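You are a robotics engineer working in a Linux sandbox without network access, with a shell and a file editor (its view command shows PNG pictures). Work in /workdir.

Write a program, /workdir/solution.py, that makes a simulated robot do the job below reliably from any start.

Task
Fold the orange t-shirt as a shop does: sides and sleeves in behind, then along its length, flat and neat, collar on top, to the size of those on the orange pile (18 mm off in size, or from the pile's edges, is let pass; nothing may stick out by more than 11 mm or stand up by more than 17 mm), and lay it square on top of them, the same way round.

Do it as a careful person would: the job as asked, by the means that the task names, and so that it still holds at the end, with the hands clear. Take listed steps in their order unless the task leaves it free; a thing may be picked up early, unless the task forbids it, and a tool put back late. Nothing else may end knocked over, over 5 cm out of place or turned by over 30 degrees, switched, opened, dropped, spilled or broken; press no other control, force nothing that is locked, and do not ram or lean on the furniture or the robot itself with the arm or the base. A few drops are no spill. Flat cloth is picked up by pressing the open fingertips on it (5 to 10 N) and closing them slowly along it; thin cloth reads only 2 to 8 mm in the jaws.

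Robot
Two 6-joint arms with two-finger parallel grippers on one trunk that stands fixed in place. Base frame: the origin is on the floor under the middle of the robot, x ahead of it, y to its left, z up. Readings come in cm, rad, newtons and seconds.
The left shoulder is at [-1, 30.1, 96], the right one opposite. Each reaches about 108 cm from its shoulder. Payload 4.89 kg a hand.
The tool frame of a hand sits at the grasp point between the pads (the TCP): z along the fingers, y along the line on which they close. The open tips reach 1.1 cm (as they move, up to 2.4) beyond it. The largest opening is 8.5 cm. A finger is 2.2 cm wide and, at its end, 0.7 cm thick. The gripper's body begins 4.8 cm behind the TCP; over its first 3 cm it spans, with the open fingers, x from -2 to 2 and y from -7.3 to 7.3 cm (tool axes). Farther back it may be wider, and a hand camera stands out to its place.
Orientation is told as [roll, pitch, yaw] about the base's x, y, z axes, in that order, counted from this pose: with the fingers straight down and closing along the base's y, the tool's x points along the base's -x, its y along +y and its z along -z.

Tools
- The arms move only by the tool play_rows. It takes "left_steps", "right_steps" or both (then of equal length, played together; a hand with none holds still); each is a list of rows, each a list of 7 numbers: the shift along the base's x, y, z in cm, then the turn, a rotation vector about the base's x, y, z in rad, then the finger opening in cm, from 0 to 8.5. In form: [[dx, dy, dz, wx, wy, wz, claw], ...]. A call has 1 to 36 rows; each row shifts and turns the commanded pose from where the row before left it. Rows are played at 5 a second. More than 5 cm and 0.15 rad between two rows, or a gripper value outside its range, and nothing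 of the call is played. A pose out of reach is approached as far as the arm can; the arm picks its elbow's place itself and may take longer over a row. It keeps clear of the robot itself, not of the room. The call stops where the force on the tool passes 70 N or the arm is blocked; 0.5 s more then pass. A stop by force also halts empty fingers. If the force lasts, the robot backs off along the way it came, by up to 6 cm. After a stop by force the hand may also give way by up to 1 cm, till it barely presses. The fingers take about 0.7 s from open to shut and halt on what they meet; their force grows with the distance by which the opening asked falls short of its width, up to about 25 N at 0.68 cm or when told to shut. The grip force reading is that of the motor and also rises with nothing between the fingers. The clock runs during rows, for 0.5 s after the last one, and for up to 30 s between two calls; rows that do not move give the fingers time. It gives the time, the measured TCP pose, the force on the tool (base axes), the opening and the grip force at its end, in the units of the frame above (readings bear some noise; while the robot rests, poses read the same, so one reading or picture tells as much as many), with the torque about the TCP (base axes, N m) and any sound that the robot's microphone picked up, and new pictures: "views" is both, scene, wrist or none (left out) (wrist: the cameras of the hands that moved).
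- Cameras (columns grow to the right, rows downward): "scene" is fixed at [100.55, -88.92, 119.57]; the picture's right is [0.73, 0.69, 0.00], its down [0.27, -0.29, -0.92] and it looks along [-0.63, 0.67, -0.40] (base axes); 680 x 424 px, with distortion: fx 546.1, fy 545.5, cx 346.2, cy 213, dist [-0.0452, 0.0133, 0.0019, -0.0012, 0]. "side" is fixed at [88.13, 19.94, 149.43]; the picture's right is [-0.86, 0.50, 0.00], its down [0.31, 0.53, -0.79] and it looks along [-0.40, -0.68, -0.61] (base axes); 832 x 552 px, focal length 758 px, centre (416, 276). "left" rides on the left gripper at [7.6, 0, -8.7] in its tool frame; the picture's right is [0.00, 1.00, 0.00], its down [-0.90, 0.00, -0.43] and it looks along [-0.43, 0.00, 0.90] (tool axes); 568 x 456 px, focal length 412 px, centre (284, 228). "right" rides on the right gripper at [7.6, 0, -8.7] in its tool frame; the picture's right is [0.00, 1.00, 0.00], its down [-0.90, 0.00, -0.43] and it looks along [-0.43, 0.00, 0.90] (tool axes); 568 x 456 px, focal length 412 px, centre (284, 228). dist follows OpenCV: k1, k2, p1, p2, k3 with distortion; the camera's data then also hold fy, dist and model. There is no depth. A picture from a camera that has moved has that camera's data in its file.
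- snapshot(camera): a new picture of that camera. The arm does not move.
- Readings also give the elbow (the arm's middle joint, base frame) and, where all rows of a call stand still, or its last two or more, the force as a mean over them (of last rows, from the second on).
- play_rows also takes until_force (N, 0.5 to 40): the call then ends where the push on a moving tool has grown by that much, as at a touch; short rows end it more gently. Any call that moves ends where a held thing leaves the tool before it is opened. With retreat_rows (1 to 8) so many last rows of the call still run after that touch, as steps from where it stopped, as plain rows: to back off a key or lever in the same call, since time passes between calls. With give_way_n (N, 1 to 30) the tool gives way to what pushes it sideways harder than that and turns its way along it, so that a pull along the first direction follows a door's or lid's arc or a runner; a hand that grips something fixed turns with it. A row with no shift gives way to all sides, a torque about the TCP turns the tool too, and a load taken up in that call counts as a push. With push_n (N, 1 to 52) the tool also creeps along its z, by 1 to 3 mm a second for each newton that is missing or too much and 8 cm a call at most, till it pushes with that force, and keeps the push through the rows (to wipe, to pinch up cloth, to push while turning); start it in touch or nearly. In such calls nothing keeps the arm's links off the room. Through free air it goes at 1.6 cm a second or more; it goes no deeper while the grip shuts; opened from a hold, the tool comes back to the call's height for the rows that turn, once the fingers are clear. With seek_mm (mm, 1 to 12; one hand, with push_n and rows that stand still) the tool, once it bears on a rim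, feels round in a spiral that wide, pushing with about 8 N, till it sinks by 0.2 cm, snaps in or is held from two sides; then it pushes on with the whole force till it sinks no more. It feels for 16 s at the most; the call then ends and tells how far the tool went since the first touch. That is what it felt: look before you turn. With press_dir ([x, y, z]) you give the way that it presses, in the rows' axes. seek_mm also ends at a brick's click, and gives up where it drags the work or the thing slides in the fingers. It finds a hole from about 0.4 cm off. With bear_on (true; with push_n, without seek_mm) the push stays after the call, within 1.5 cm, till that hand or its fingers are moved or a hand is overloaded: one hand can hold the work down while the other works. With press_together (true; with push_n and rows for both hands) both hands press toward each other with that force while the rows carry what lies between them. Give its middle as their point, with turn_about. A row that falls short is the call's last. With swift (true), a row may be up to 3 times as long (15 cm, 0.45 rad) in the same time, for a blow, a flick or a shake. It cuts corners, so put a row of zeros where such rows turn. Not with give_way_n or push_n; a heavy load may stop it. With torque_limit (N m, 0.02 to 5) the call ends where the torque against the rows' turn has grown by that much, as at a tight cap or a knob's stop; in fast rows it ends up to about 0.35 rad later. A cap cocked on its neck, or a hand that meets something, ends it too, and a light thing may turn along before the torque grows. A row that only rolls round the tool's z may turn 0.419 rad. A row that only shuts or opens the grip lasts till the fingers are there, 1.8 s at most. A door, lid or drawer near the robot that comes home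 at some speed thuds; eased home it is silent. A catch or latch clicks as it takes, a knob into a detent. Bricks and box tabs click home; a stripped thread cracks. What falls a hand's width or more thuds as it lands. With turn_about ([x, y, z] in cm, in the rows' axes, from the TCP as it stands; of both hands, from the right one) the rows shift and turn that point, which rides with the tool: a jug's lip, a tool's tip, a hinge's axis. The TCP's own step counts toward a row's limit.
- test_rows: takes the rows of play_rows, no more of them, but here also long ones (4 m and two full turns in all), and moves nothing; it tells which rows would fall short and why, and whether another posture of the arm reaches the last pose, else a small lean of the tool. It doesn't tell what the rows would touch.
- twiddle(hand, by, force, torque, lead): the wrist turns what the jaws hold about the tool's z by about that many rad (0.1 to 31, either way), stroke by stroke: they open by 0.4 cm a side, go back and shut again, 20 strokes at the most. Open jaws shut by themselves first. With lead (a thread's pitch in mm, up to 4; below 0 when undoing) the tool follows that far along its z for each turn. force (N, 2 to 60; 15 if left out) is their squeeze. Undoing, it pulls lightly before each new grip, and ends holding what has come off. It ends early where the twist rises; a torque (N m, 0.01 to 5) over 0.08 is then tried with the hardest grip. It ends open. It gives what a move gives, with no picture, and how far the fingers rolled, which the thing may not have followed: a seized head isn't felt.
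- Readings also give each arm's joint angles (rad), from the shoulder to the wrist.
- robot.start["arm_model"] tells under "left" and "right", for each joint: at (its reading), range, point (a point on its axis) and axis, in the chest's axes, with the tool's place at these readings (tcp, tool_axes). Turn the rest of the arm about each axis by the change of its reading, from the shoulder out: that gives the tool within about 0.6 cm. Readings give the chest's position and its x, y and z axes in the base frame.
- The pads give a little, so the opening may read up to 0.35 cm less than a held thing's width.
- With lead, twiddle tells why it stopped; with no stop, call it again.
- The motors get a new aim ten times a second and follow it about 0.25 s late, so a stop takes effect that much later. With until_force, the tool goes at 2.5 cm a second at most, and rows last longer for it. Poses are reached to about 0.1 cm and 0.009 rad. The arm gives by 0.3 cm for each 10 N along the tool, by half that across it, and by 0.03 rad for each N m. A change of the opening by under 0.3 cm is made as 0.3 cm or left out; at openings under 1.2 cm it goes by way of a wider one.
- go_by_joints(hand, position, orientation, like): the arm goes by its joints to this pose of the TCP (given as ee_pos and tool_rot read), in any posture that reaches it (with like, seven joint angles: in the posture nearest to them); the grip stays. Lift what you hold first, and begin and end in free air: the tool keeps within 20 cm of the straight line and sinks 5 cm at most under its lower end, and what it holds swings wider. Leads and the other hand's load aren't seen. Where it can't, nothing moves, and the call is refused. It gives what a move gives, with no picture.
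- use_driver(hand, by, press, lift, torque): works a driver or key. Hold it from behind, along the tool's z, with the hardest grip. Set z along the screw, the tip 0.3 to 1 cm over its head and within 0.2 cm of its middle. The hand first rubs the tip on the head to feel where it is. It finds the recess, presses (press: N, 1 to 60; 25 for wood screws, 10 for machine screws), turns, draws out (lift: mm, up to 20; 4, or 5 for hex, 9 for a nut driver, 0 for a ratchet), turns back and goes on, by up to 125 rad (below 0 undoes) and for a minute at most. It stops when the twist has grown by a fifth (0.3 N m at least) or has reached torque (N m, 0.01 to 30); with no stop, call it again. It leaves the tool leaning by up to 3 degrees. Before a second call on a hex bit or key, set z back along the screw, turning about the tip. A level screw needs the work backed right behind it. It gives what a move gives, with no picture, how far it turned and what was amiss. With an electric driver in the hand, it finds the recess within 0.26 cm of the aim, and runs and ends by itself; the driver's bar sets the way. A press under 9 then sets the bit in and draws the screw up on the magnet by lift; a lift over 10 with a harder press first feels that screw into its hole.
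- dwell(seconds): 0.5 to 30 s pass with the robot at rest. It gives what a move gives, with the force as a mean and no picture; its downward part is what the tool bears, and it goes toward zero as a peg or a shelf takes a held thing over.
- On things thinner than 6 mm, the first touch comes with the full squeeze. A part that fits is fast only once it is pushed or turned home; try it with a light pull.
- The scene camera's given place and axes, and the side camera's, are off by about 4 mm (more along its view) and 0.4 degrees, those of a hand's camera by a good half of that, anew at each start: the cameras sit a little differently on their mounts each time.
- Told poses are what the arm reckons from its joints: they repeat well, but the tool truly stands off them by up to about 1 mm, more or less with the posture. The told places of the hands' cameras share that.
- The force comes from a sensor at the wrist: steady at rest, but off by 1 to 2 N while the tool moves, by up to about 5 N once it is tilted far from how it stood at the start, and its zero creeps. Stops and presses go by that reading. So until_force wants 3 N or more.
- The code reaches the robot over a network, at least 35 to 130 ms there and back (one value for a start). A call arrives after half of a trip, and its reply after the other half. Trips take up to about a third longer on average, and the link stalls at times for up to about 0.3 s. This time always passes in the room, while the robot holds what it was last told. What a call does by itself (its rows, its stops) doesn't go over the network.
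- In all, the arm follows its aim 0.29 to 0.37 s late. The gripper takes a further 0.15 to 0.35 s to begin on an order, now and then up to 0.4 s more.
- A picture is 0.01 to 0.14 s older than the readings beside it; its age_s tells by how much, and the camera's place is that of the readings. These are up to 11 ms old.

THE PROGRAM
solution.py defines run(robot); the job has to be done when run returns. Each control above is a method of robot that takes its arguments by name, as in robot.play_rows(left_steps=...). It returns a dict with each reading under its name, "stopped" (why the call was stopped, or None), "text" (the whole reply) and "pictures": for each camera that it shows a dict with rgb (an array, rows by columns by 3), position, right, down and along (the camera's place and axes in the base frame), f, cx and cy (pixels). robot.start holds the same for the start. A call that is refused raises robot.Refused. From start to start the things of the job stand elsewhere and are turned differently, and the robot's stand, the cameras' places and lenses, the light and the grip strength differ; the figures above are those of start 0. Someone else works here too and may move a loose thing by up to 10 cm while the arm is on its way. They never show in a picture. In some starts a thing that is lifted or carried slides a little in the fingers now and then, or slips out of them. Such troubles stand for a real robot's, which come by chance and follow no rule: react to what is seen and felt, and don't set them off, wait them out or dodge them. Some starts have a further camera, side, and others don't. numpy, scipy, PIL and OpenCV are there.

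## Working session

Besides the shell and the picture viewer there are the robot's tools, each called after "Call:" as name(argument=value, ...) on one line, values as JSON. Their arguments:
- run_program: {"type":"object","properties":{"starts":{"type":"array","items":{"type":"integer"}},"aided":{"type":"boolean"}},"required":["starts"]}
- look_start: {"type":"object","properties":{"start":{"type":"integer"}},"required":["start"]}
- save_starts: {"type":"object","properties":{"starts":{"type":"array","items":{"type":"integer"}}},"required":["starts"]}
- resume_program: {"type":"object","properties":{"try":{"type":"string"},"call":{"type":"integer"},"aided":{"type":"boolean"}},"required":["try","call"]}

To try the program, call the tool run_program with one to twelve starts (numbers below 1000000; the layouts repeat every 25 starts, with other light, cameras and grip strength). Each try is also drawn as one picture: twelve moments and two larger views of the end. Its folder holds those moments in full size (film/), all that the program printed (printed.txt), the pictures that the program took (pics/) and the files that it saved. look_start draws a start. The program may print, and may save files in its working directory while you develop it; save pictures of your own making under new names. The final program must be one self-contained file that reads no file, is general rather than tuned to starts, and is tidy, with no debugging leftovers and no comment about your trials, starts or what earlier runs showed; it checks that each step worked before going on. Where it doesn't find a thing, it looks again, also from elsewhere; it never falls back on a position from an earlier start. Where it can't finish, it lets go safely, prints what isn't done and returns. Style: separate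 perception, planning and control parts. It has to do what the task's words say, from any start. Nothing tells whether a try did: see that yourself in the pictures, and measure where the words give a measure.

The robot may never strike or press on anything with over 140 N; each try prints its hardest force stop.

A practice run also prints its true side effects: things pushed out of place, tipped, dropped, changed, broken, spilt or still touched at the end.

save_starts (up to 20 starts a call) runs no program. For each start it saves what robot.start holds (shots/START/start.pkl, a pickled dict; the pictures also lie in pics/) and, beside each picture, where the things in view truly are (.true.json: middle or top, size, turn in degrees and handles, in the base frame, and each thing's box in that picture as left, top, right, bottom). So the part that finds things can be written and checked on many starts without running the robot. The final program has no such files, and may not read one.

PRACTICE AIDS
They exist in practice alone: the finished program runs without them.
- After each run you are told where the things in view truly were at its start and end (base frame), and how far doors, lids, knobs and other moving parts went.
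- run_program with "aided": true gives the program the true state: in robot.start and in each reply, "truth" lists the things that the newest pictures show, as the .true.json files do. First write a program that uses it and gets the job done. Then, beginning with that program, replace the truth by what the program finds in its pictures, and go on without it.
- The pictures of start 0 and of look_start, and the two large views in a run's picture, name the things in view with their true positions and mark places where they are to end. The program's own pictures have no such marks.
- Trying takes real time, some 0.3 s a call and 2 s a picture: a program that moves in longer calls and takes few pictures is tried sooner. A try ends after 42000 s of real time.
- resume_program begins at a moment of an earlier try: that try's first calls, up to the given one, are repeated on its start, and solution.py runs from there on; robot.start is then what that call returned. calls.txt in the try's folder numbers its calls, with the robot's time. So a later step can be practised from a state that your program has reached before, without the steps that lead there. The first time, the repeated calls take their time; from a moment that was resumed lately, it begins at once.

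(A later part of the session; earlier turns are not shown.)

View /workdir/runs/038_start0/film.png

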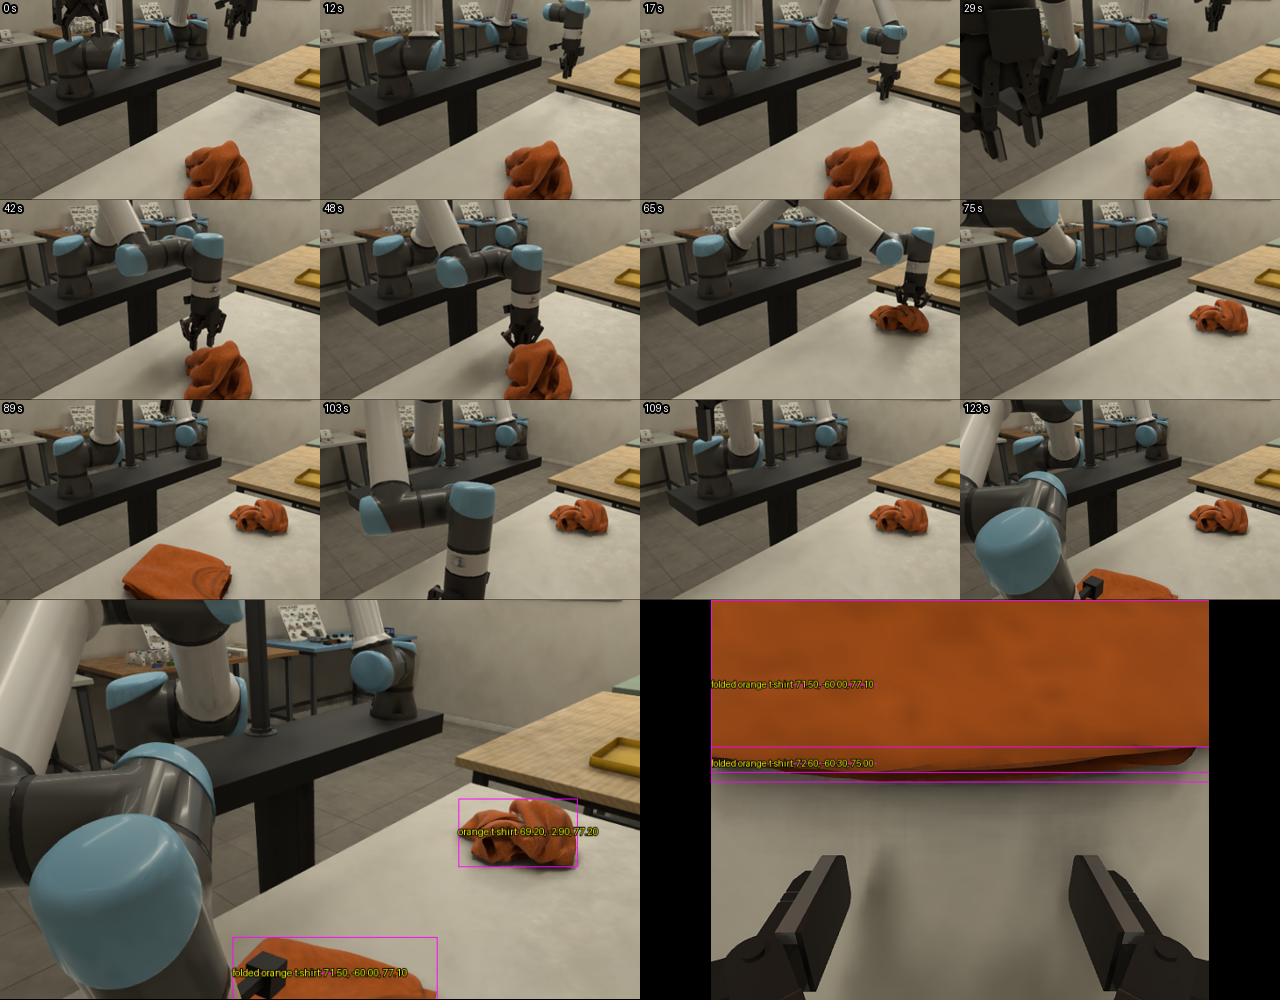

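```bash
cd /workdir; wc -l dev/*.py; cat dev/c_control.py
```

```text
    90 dev/a_geom.py
   284 dev/b2_shape.py
   176 dev/b_percep.py
   291 dev/c_control.py
   261 dev/d_job.py
    15 dev/e1.py
   128 dev/e10.py
     5 dev/e2.py
   138 dev/e3.py
    54 dev/e4.py
    74 dev/e5.py
    24 dev/e6.py
    61 dev/e7.py
    62 dev/e8.py
    28 dev/e9.py
    59 dev/f_exp.py
    14 dev/f_full.py
    18 dev/f_push.py
     8 dev/f_survey.py
   111 dev/job0.py
   120 dev/job1.py
    41 dev/lib0.py
   574 dev/p_plan.py
   126 dev/x_debug.py
  2762 total


# ---------------------------------------------------------------- control
ROWS_PER_CALL = 36


def tip_length(opening):
    """How far the fingertips reach beyond the TCP at an opening."""
    return TIP_LENGTH - (5.72 - np.sqrt(5.72 ** 2 - (opening / 2 - 0.49) ** 2))


def rows_through(poses, openings):
    """The rows that lead through poses given as (place of the shut fingertips, yaw, tilt)."""
    places = [tip - TIP_LENGTH * finger_direction(tilt) for tip, _, tilt in poses]
    turns = [attitude(yaw, tilt) for _, yaw, tilt in poses]
    return [[*(q - p), *(b * a.inv()).as_rotvec(), opening]
            for p, q, a, b, opening in zip(places, places[1:], turns, turns[1:], openings)]


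class Arms:
    """Moves the two hands and keeps the newest readings."""

    def __init__(self, robot):
        self.robot = robot
        self.reading = dict(robot.start)
        self.grip = {h: 0.0 if self.reading[h + "_grip_force"] > 8 else min(self.opening(h), WIDE_OPEN) for h in HANDS}
        self.yaw = {h: self.reading[h + "_tool_rot"][2] for h in HANDS}

    def position(self, hand):
        return np.array(self.reading[hand + "_ee_pos"], float)

    def turn(self, hand):
        return Rotation.from_euler("xyz", self.reading[hand + "_tool_rot"])

    def tip(self, hand):
        return self.position(hand) + TIP_LENGTH * self.turn(hand).apply(-UP)

    def force(self, hand):
        return np.array(self.reading[hand + "_contact_force"], float)

    def opening(self, hand):
        return float(self.reading[hand + "_opening"])

    def holds(self, hand):
        return self.grip[hand] == 0 and self.opening(hand) > 0.08

    def play(self, rows, **options):
        """Plays rows, given by hand; returns why they were stopped, or None."""
        count = len(next(iter(rows.values())))
        for first in range(0, count, ROWS_PER_CALL):
            steps = {h + "_steps": np.asarray(r, float)[first:first + ROWS_PER_CALL].tolist() for h, r in rows.items()}
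            try:
                reply = self.robot.play_rows(**steps, **options)
            except self.robot.Refused as refusal:
                raise Mishap(f"a motion was refused: {refusal}") from refusal
            self.reading.update(reply)
            for hand in rows:
                played = np.array(steps[hand + "_steps"])
                expected = self.yaw[hand] + played[:, 5].sum()
                self.grip[hand], self.yaw[hand] = played[-1, 6], expected + wrap(self.present_yaw(hand) - expected)
            if reply["stopped"]:
                return reply["stopped"]
        return None

    def present_yaw(self, hand):
        _, _, z, w = self.turn(hand).as_quat()
        return 2 * np.arctan2(z, w)

    def present_tilt(self, hand):
        swing = (self.turn(hand) * attitude(-self.present_yaw(hand))).as_rotvec()
        return np.array([-swing[1], swing[0]])

    def rows_along(self, routes, speed):
        """Rows that take hands together through lists of (tip, yaw, tilt), easing in and out."""
        stops = {h: [[*self.tip(h), self.yaw[h], *self.present_tilt(h)]] for h in routes}
        for waypoint in zip(*routes.values()):
            tips = [tip for tip, _, _ in waypoint]
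            for hand, (tip, yaw, tilt) in zip(routes, waypoint):
                stops[hand].append([*tip, yaw, *easy_tilt(hand, tip, tilt + splay(tip, tips))[0]])
        stops = {h: np.array(s) for h, s in stops.items()}
        legs = np.array([np.diff(s, axis=0) for s in stops.values()])
        spans = np.maximum(np.linalg.norm(legs[..., :3], axis=-1) / (speed / 5), np.linalg.norm(legs[..., 3:], axis=-1) / 0.135)
        marks = np.concatenate([[0], np.cumsum(spans.max(0) + 1e-3)])
        pace = np.ones(int(np.ceil(marks[-1] + 1)))
        pace[[0, -1]] = 0.5
        times = np.concatenate([[0], np.cumsum(pace)]) * marks[-1] / pace.sum()
        rows = {}
        for hand, table in stops.items():
            states = np.transpose([np.interp(times, marks, column) for column in table.T])
            rows[hand] = rows_through([(s[:3], s[3], s[4:]) for s in states], itertools.repeat(self.grip[hand]))
        return rows

    def travel(self, routes, speed=22.0):
        """Follows routes to their ends."""
        for _ in range(3):
            stopped = self.play(self.rows_along(routes, speed))
            if stopped:
                raise Mishap(stopped)
            if max(distance(self.tip(h), route[-1][0]) for h, route in routes.items()) < 1.0:
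                return
            routes = {h: route[-1:] for h, route in routes.items()}
        if max(distance(self.tip(h), route[-1][0]) for h, route in routes.items()) > 5.0:
            raise Mishap("a place is out of reach")

    def picture(self, hand):
        return self.robot.snapshot(camera=hand)["pictures"][hand]


class Hands:
    """The things that the hands do."""

    def __init__(self, arms):
        self.arms, self.table_z = arms, USUAL_TABLE_HEIGHT
        self.lanes = {"left": max(arms.tip("left")[1], 20), "right": arms.tip("right")[1]}

    def raised(self, hand, height=16.0):
        tip = self.arms.tip(hand)
        return at_height(tip, max(tip[2], self.table_z + height)), self.arms.yaw[hand], self.arms.present_tilt(hand)

    def untangle(self):
        """Draws one hand after the other level toward its own side, for arms that are in each other's way."""
        for hand, limit in (("left", self.lanes["left"] + 40), ("right", self.lanes["right"] - 8)):
            tip, yaw, tilt = self.raised(hand, 8)
            aside = np.clip(SIDE[hand] * (limit - tip[1]), 0, 25) * np.array([0, SIDE[hand], 0])
            with contextlib.suppress(Mishap):
                self.arms.travel({hand: [(tip + share * aside, yaw, tilt) for share in (0.1, 1)]})

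    def fly(self, goals):
        """Takes empty hands up and over to goals, given as (tip, yaw, tilt)."""
        try:
            self.arms.travel({hand: [self.raised(hand), goal] for hand, goal in goals.items()})
        except Mishap:
            self.untangle()
            self.arms.travel({hand: [self.raised(hand), goal] for hand, goal in goals.items()})

    def make_way(self, *hands):
        """Takes idle hands out of the way."""
        rest = {"left": (44, self.lanes["left"] + 18), "right": (44, self.lanes["right"] - 8)}
        if hands:
            self.fly({hand: (at_height(rest[hand], self.table_z + 42), 0.0, NO_TILT) for hand in hands})

    def photograph(self, places, aim):
        """Pictures from hands held at places, or as near as they reach, and turned toward the line x = aim."""
        goals = {}
        for hand, place in places.items():
            self.arms.grip[hand] = WIDE_OPEN
            tip = np.array(place, float)
            while True:
                pitch = 0.445 - np.arctan2(aim - tip[0] + 4, tip[2] + 12 - self.table_z)
                if Posture(hand, tip, np.array([-pitch, 0])).margin() > 2.2 or tip[0] < 38:
                    break
                tip -= (1.0, 0.0, 0.2)
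            goals[hand] = tip, 0.0, np.array([-pitch, 0])
        with contextlib.suppress(Mishap):
            self.fly(goals)
        return [self.arms.picture(hand) for hand in places]

    def feel(self, hand, xy):
        """The level of what lies at a place, by a light touch."""
        arms = self.arms
        arms.grip[hand] = 3.0
        arms.travel({hand: [(at_height(xy, self.table_z + height), 0.0, NO_TILT) for height in (22, 10)]})
        touched = arms.play({hand: [[0, 0, -0.5, 0, 0, 0, 3.0]] * ROWS_PER_CALL}, until_force=4.0)
        z = arms.tip(hand)[2] + TIP_LENGTH - tip_length(3.0)
        arms.travel({hand: [self.raised(hand, 30)]})
        if not touched:
            raise Mishap("the table can't be felt")
        return z

    def pinch_poses(self, hand, grasp, yaw, lean, openings):
        """The tool's (tip, yaw, tilt) at each opening while the pinning finger stays in its place."""
        poses, support = [], self.table_z + grasp.level
        place, dips = at_height(grasp.xy, support), np.minimum(grasp.dip / np.maximum(openings, 0.9), 0.3)
        tilt = easy_tilt(hand, place, lean + dips[0] * np.array(grasp.sweep), yaw)[0]
        for opening, more in zip(openings, np.diff(dips, prepend=dips[0])):
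            deeper = tilt + min(more, 0.14) * np.array(grasp.sweep)
            tilt = deeper if Posture(hand, place, deeper).margin() > 0.5 else tilt
            closing = attitude(yaw, tilt).apply((0, 1, 0))
            sweep = closing * np.sign(closing[:2] @ grasp.sweep)
            middle = at_height(grasp.xy, support + grasp.thickness) - sweep * opening / 2
            if not poses:
                rise = max(support + 0.1 + abs(closing[2]) * opening / 2 - middle[2], 0)
            poses.append((middle + rise * UP + finger_direction(tilt) * (TIP_LENGTH - tip_length(opening)), yaw, tilt))
        return poses

    def pinch(self, move, hands):
        """Presses the open fingertips on the cloth and shuts them."""
        grasps = {hand: move.grasps[hand] for hand in hands}
        arms, routes, rows = self.arms, {}, {}
        force = max(g.force for g in grasps.values())
        steps = int(np.ceil((max(g.opening for g in grasps.values()) - 1.4) / 1.65))
        for hand, grasp in grasps.items():
            arms.grip[hand] = grasp.opening
            lean = splay(grasp.xy, [g.xy for g in move.grasps.values()])
            openings = [*np.linspace(grasp.opening, 1.4, steps + 1), 0, 0]
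            poses = self.pinch_poses(hand, grasp, move.yaws[hand], lean, np.maximum(openings, grasp.thickness))
            tip, yaw, tilt = poses[0]
            routes[hand] = [(tip + height * UP, yaw, tilt - lean) for height in (14, 3.5)]
            rows[hand] = np.array(rows_through(poses, openings[1:]))
            rows[hand][:-1, 2] += 0.02
        arms.travel(routes)
        arms.play({h: [[0, 0, -0.5, 0, 0, 0, g.opening]] * 7 for h, g in grasps.items()}, until_force=force)
        for _ in range(4):
            arms.play({h: [[0, 0, 0, 0, 0, 0, g.opening]] * 3 for h, g in grasps.items()}, push_n=force)
            if min(arms.force(hand)[2] for hand in grasps) > force / 2:
                break
        arms.play(rows)
        if not all(arms.holds(hand) for hand in grasps):
            raise EmptyPinch("a pinch caught nothing")

    def pat(self, hand, places, yaw):
        """Presses cloth down lightly at places (x, y, z), one after the other."""
        arms = self.arms
        arms.grip[hand] = 1.6
        for place in places:
            arms.travel({hand: [(place + height * UP, yaw, NO_TILT) for height in (7, 1.2)]})
            arms.play({hand: [[0, 0, -0.5, 0, 0, 0, 1.6]] * 12}, until_force=6.0)
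            arms.travel({hand: [(place + 7 * UP, yaw, NO_TILT)]}, 10)

    def push(self, hand, box, way, length):
        """Slides a stack along one of its axes, with both fingertips against the foot of its side."""
        self.arms.grip[hand] = 8.0
        behind = box.frame.origin - way * (np.abs(box.frame.local(box.frame.origin + way)) @ box.size / 2 + 1.3)

        def route(*steps):
            return {hand: [(at_height(behind + along * way, self.table_z + height), wrap(angle_of(way), np.pi), 0.25 * way)
                           for along, height in steps]}

        self.fly({hand: route((-3, 18))[hand][0]})
        self.arms.travel(route((-3, 5), (-3, -0.2)), 12)
        self.arms.travel(route(*((along, -0.2) for along in np.linspace(0, length, 5))), 7)
        self.arms.travel(route((length - 3, 0.5), (length - 4, 18)), 12)

    def stretch(self, slack):
        """Parts the hands till the cloth between them is taut, by `slack` at most; returns each one's shift."""
        arms = self.arms
        line = (arms.tip("left") - arms.tip("right"))[:2]
        across, steps = at_height(unit(line), 0), int(np.ceil(slack))
        if steps > 1 and arms.play({h: [[*(SIDE[h] * across * slack / steps / 2), 0, 0, 0, 0]] * steps for h in HANDS}, until_force=3.5):
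            slack = max(distance(arms.tip("left"), arms.tip("right")) - np.linalg.norm(line) - 1.2, 0.5)
        return {hand: SIDE[hand] * across * slack / 2 for hand in HANDS}

    def follow(self, routes, speed):
        """Carries the cloth along routes and checks that it is still held."""
        self.arms.travel({hand: [(tip, yaw, NO_TILT) for tip, yaw in route] for hand, route in routes.items()}, speed)
        if not all(self.arms.holds(hand) for hand in routes):
            raise Mishap("the shirt slipped out")

    def let_go(self, hands, release):
        """Opens the fingers, lifting a leaning hand so that its lower finger doesn't dig in, and rises."""
        arms, way = self.arms, at_height(release.way, 0)
        steps, rows = int(np.ceil(release.opening / 1.4)), {}
        for hand in hands:
            rise = max(abs(arms.turn(hand).apply((0, 1, 0))[2]) * release.opening / 2 - 0.3, 0.06)
            step = (way * release.shift + rise * UP) / steps
            rows[hand] = [[*step, 0, 0, 0, release.opening * (i + 1) / steps] for i in range(steps)]
        arms.play(rows)
        exit_path = ((0.8, 0.1), (1.0, 1.0), (1.1, 4), (1.1, 9))
        routes = {hand: [(arms.tip(hand) + share * release.stroke * way + rise * UP, arms.yaw[hand], NO_TILT)
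                         for share, rise in exit_path] for hand in hands}
        arms.play(arms.rows_along(routes, 8))

    def perform(self, move):
        """Carries a planned move out."""
        self.make_way(*(hand for hand in HANDS if hand not in move.grasps))
        self.pinch(move, move.grasps)
        scant = [hand for hand, grasp in move.grasps.items() if self.arms.opening(hand) < grasp.bulk]
        if scant:
            self.let_go(scant, Release(stroke=0.0))
            self.pinch(move, scant)
        if move.lift:
            self.follow(move.lift, move.lift_speed)
        shifts = self.stretch(move.slack) if move.slack else dict.fromkeys(HANDS, 0.0)
        self.follow({hand: [(tip + shifts[hand], yaw) for tip, yaw in route] for hand, route in move.lay.items()}, move.lay_speed)
        self.let_go(list(move.grasps), move.release)

    def put_down(self, place):
        """Lets go of whatever is still held; from higher up it is first brought low over a free place."""
        arms = self.arms
        empty = [hand for hand in HANDS if arms.grip[hand] == 0 and not arms.holds(hand)]
        holding = [hand for hand in HANDS if arms.holds(hand)]
        if empty:
            self.let_go(empty, Release(opening=5.0))
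        if holding and max(arms.tip(hand)[2] for hand in holding) > self.table_z + 14:
            self.make_way(*empty)
            shift = at_height(place - np.mean([arms.tip(hand)[:2] for hand in holding], 0), 0)
            tips = {hand: arms.tip(hand) + shift for hand in holding}
            routes = {hand: [(at_height(tip, z), arms.yaw[hand], NO_TILT) for z in (tip[2], self.table_z + 8)] for hand, tip in tips.items()}
            arms.play(arms.rows_along(routes, 18))
        if holding:
            self.let_go(holding, Release(opening=5.0))
```

```bash
cd /workdir; cat dev/d_job.py; cat dev/f_push.py; cat dev/f_full.py
```

```text
# ---------------------------------------------------------------- the job
ATTEMPTS, MOVES, OPENING_MOVES, PATTING_ROUNDS = 15, 80, 14, 3


class Job:
    """Looks, plans and acts in turn, and checks what each step has brought."""

    def __init__(self, robot):
        self.arms = Arms(robot)
        self.hands = Hands(self.arms)
        self.table = self.pile = self.pile_top = self.pile_home = self.cloth = self.strip_length = None
        self.moves, self.on_pile = 0, False

    def demand(self, flaws):
        """Stops the attempt at the worst flaw, if that is too bad. It grows less strict as the moves run out."""
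        worst = max(flaws, key=flaws.get)
        if flaws[worst] > np.interp(self.moves, (0.3 * MOVES, MOVES), (1.0, 1.4)):
            raise Mishap(worst)

    def overview(self, shift=0.0):
        z = self.hands.table_z
        places = {hand: (42, y + shift, z + 55) for hand, y in self.hands.lanes.items()}
        return TopView(self.hands.photograph(places, 48) + self.hands.photograph(places, 76), z + 0.5)

    def survey(self):
        """Finds the table, the pile and the heaped shirt."""
        for shift in (0, -9, 9):
            view = self.overview(shift)
            blobs = sorted(view.blobs()[:2], key=pile_likeness)
            if len(blobs) == 2 and pile_likeness(blobs[1]) > 0.85:
                break
        else:
            raise Mishap("the shirt and the pile can't be made out")
        heap = points_of(blobs[0]).mean(0)
        near, far, left = table_bounds(view, heap)
        near = near or points_of(view.seen)[:, 0].min() + 8
        self.table = Table(self.hands.table_z, near, far or near + 70, left or self.hands.lanes["left"] + 40)
        self.table.z = self.hands.table_z = self.hands.feel("left", bare_spot(view, self.table, ARM_BASE["left"] + (45, -15)))
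        self.pile = box_round(blobs[1])
        self.pile_top = self.hands.feel("right", self.pile.frame.origin)
        self.find_pile()
        self.look(heap)

    def relief(self):
        """The heights of what lies on the pile."""
        x, y = self.pile.frame.origin
        places = [(x - 4, y + 10), (x - 13, y + 3), (x - 4, y - 6)]
        pictures = [self.hands.photograph({"right": at_height(place, self.table.z + 40)}, x + 6)[0] for place in places]
        return Relief(pictures, self.pile.frame, self.pile_top - 4, self.pile_top + 6)

    def view_pile(self, z):
        """The view from above the pile and the cloth that is nearest to its place."""
        x, y = middle = self.pile.frame.origin
        view = TopView(self.hands.photograph({"right": (x - 2, y, self.table.z + 40)}, x + 5), z)
        blobs = view.blobs()
        if not blobs:
            raise Mishap("the pile is out of sight")
        return view, min(blobs, key=lambda blob: distance(points_of(blob), middle).min())

    def find_pile(self):
        """Measures the pile anew; returns whether it was seen clear of other cloth."""
        for _ in range(3):
            view, blob = self.view_pile(self.pile_top - 1.2)
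            if pile_likeness(blob) < 0.85:
                return False
            before, self.pile = self.pile, folded_shirt_box(view, blob)
            if distance(before.frame.origin, self.pile.frame.origin) < 3:
                break
        return True

    def look(self, middle, height=0.5):
        """Takes the loose shirt in from above."""
        z = self.table.z
        for _ in range(3):
            places = {hand: (middle[0] - 3, SIDE[hand] * max(SIDE[hand] * middle[1] + 15, -8), z + 48) for hand in HANDS}
            view = TopView(self.hands.photograph(places, middle[0] - 6) + self.hands.photograph(places, middle[0] + 10), z + height)
            if view.misses(self.pile):
                self.hands.make_way("left")
                self.find_pile()
            pile = self.pile.outside(MAP_XY) < 3
            blobs = view.blobs(pile) or self.overview().blobs(pile)
            if not blobs:
                raise Mishap("the shirt is out of sight")
            self.cloth = Cloth(view, blobs[0])
            if view.shows_all_of(blobs[0]):
                return
            middle = self.cloth.middle

    def make(self, move):
        self.moves += 1
        self.hands.perform(move)

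    def perform(self, move):
        """Makes a move on the table and looks at what has come of it."""
        self.make(move)
        self.look(move.outcome, move.height)

    def free_place(self):
        return free_place(self.table, self.pile)

    def width(self):
        """The width to fold to, which allows for the bulge of the folds."""
        return self.pile.size[0] - 0.4

    def locate(self, up, low, high):
        """The frame of the shirt, which must be neatly folded in at u = low and u = high."""
        frame = self.cloth.locate(up, low, high)
        self.demand(long_flaws(self.cloth, frame, low, high))
        return frame

    def fold_first_side(self):
        """Takes the shirt up and lays it down till it is flat, then folds one side in behind. Returns that move."""
        done, failed = [], []
        for _ in range(OPENING_MOVES):
            move = opening_move(self.cloth, self.width(), self.table, self.pile, done, failed)
            try:
                self.perform(move)
                if move.name == "crease":
                    return move
                done, failed = [*done, move], []
            except Mishap as mishap:
                done, failed = done if isinstance(mishap, EmptyPinch) else [], [*failed, move]
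                self.hands.put_down(self.free_place())
                self.look(self.cloth.middle)
        raise Mishap("the shirt would not lie flat")

    def fold_second_side(self, first):
        """Folds the other side and its sleeve in behind; the shirt lies face down for that."""
        line = np.sign(first.release.way @ normal_of(first.up)) * self.width() / 2
        frame = self.locate(first.up, *sorted((line, -line * np.inf)))
        move = side_fold(self.cloth, frame, -line, self.table)
        self.perform(move)
        return move

    def fold_length(self, second):
        """Folds the shirt along its length, which brings the collar on top."""
        strip = self.locate(second.up, -self.width() / 2, self.width() / 2)
        drawing = drawing_move(self.cloth, strip, self.table, self.pile)
        if drawing:
            self.perform(drawing)
            strip = self.locate(strip.up, -self.width() / 2, self.width() / 2)
        self.strip_length = self.cloth.extent(strip, 1, 1, 0, 8)
        move = length_fold(self.cloth, strip, self.table)
        self.perform(move)
        return move

    def package(self, fold):
        """The rectangle of the folded shirt on the table, which must be neat."""
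        package = self.cloth.box(fold.up)
        self.demand(package_flaws(self.cloth, package, self.pile.size, self.strip_length))
        return package

    def slide_pile(self, way, length):
        """Slides the pile along one of its axes and sees where it has got to."""
        self.hands.make_way("left")
        self.hands.push("right", self.pile, way, length)
        self.pile.frame.origin += length * way
        seen = box_round(self.view_pile(self.pile_top - 1.2)[1])
        self.pile = Box(Frame(seen.frame.origin, seen.frame.axis_nearest(self.pile.frame.up)), self.pile.size)

    def restore_pile(self):
        """Slides the pile back if it has been fetched."""
        for _ in range(4 if self.pile_home is not None else 0):
            offset = self.pile_home - self.pile.frame.origin
            way = self.pile.frame.axis_nearest(offset)
            if np.linalg.norm(offset) < 2.5:
                self.pile_home = None
                return
            self.slide_pile(way, way @ offset)
        if self.pile_home is not None:
            raise Mishap("the pile is not back in its place")

    def stack(self, fold):
        """Lays the folded shirt on the pile, which is first fetched nearer if the left hand can't get to it."""
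        package = self.package(fold)
        self.hands.make_way("left")
        measured, shift = self.find_pile(), reaching_shift(self.pile, self.pile_top)
        if measured and shift:
            self.pile_home = self.pile.frame.origin.copy() if self.pile_home is None else self.pile_home
            self.slide_pile(self.pile.frame.side, shift)
            measured = self.find_pile()
            self.look(package.frame.origin, fold.height)
            package = self.package(fold)
        if not measured:
            raise Mishap("the pile can't be measured")
        self.on_pile = True
        self.make(stack_move(self.cloth, package, self.pile, self.pile_top, self.table))

    def insist(self, step, previous):
        """Does a step that follows a move; if its pinch catches nothing, looks again and does it anew."""
        try:
            return step(previous)
        except EmptyPinch:
            self.hands.put_down(self.free_place())
            self.look(self.cloth.middle, previous.height)
            return step(previous)

    def smooth(self):
        """Pats down what stands up on the pile, and inspects the shirt there."""
        self.hands.make_way("left")
        relief = self.relief()
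        for _ in range(PATTING_ROUNDS):
            peaks = relief.peaks(flat_level(relief, self.pile_top) + 0.7)
            if not peaks or peaks[0][2] > self.pile_top + 5.5:
                break
            self.hands.pat("right", peaks[:5], angle_of(self.pile.frame.up))
            relief = self.relief()
        self.demand(stack_flaws(Cloth(*self.view_pile(self.pile_top + 1.3)), relief, self.pile, self.pile_top))

    def start_over(self):
        """Gets the shirt back on the table and finds it."""
        self.hands.put_down(self.free_place())
        if self.on_pile:
            self.hands.make_way("left")
            spot = self.relief().spot_above(self.pile_top + 0.6)
            if spot is not None:
                self.make(unstack_move(spot[:2], spot[2] - 1.5 - self.table.z, self.table, self.pile))
            self.on_pile = False
        self.restore_pile()
        self.look(self.free_place())

    def attempt(self):
        if self.cloth:
            self.start_over()
        else:
            self.survey()
        move = self.fold_first_side()
        for step in (self.fold_second_side, self.fold_length, self.stack):
            move = self.insist(step, move)
        self.smooth()
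        if self.pile_home is not None:
            self.restore_pile()
            self.smooth()

    def do(self):
        """Returns what is not done, or None."""
        for number in range(1, ATTEMPTS + 1):
            try:
                return self.attempt()
            except Mishap as mishap:
                print(f"Attempt {number} fell short: {mishap}.")
                if number == ATTEMPTS or self.moves >= MOVES:
                    return str(mishap)

    def finish(self):
        """Leaves the pile in its place and the hands empty and clear. Returns what is not done, or None."""
        try:
            if self.cloth:
                self.hands.put_down(self.free_place())
                self.restore_pile()
            self.hands.make_way(*HANDS)
        except Mishap as mishap:
            return str(mishap)


def run(robot):
    job = Job(robot)
    undone = [trouble for trouble in (job.do(), job.finish()) if trouble]
    print(f"The job is not done as asked: {'; '.join(undone)}." if undone else "The shirt lies folded on the pile.")


def run(robot):
    robot = spy(robot)
    j = Job(robot)
    j.survey()
    c = min(j.cloth.corners, key=lambda c: c.fill)
    j.make(hanging_move("unstack", {"right": tip_grasp(c)}, j.cloth.middle, STRING_HANG, Lay(np.array([70., 2]), 0.15 * heading(np.pi / 2), heading(0)), j.table))
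    for shift in (reaching_shift(j.pile, j.pile_top), 20):
        j.pile_home = j.pile.frame.origin.copy()
        SPY.note('SHIFT', shift)
        j.slide_pile(j.pile.frame.side, shift)
        SPY.note('SEEN', j.pile.frame.origin, np.degrees(angle_of(j.pile.frame.up)))
        j.find_pile()
        if shift == 20: j.pile_home += 4 * j.pile.frame.up
        j.restore_pile()
        j.find_pile()
    print(j.finish())


MOVES = 24


def run(robot):
    robot = spy(robot)
    old = Job.demand
    def demand(j, flaws):
        n, j.moves = j.moves, 0
        try: old(j, flaws)
        finally: j.moves = n
    Job.demand = demand
    plain_run(robot)
```

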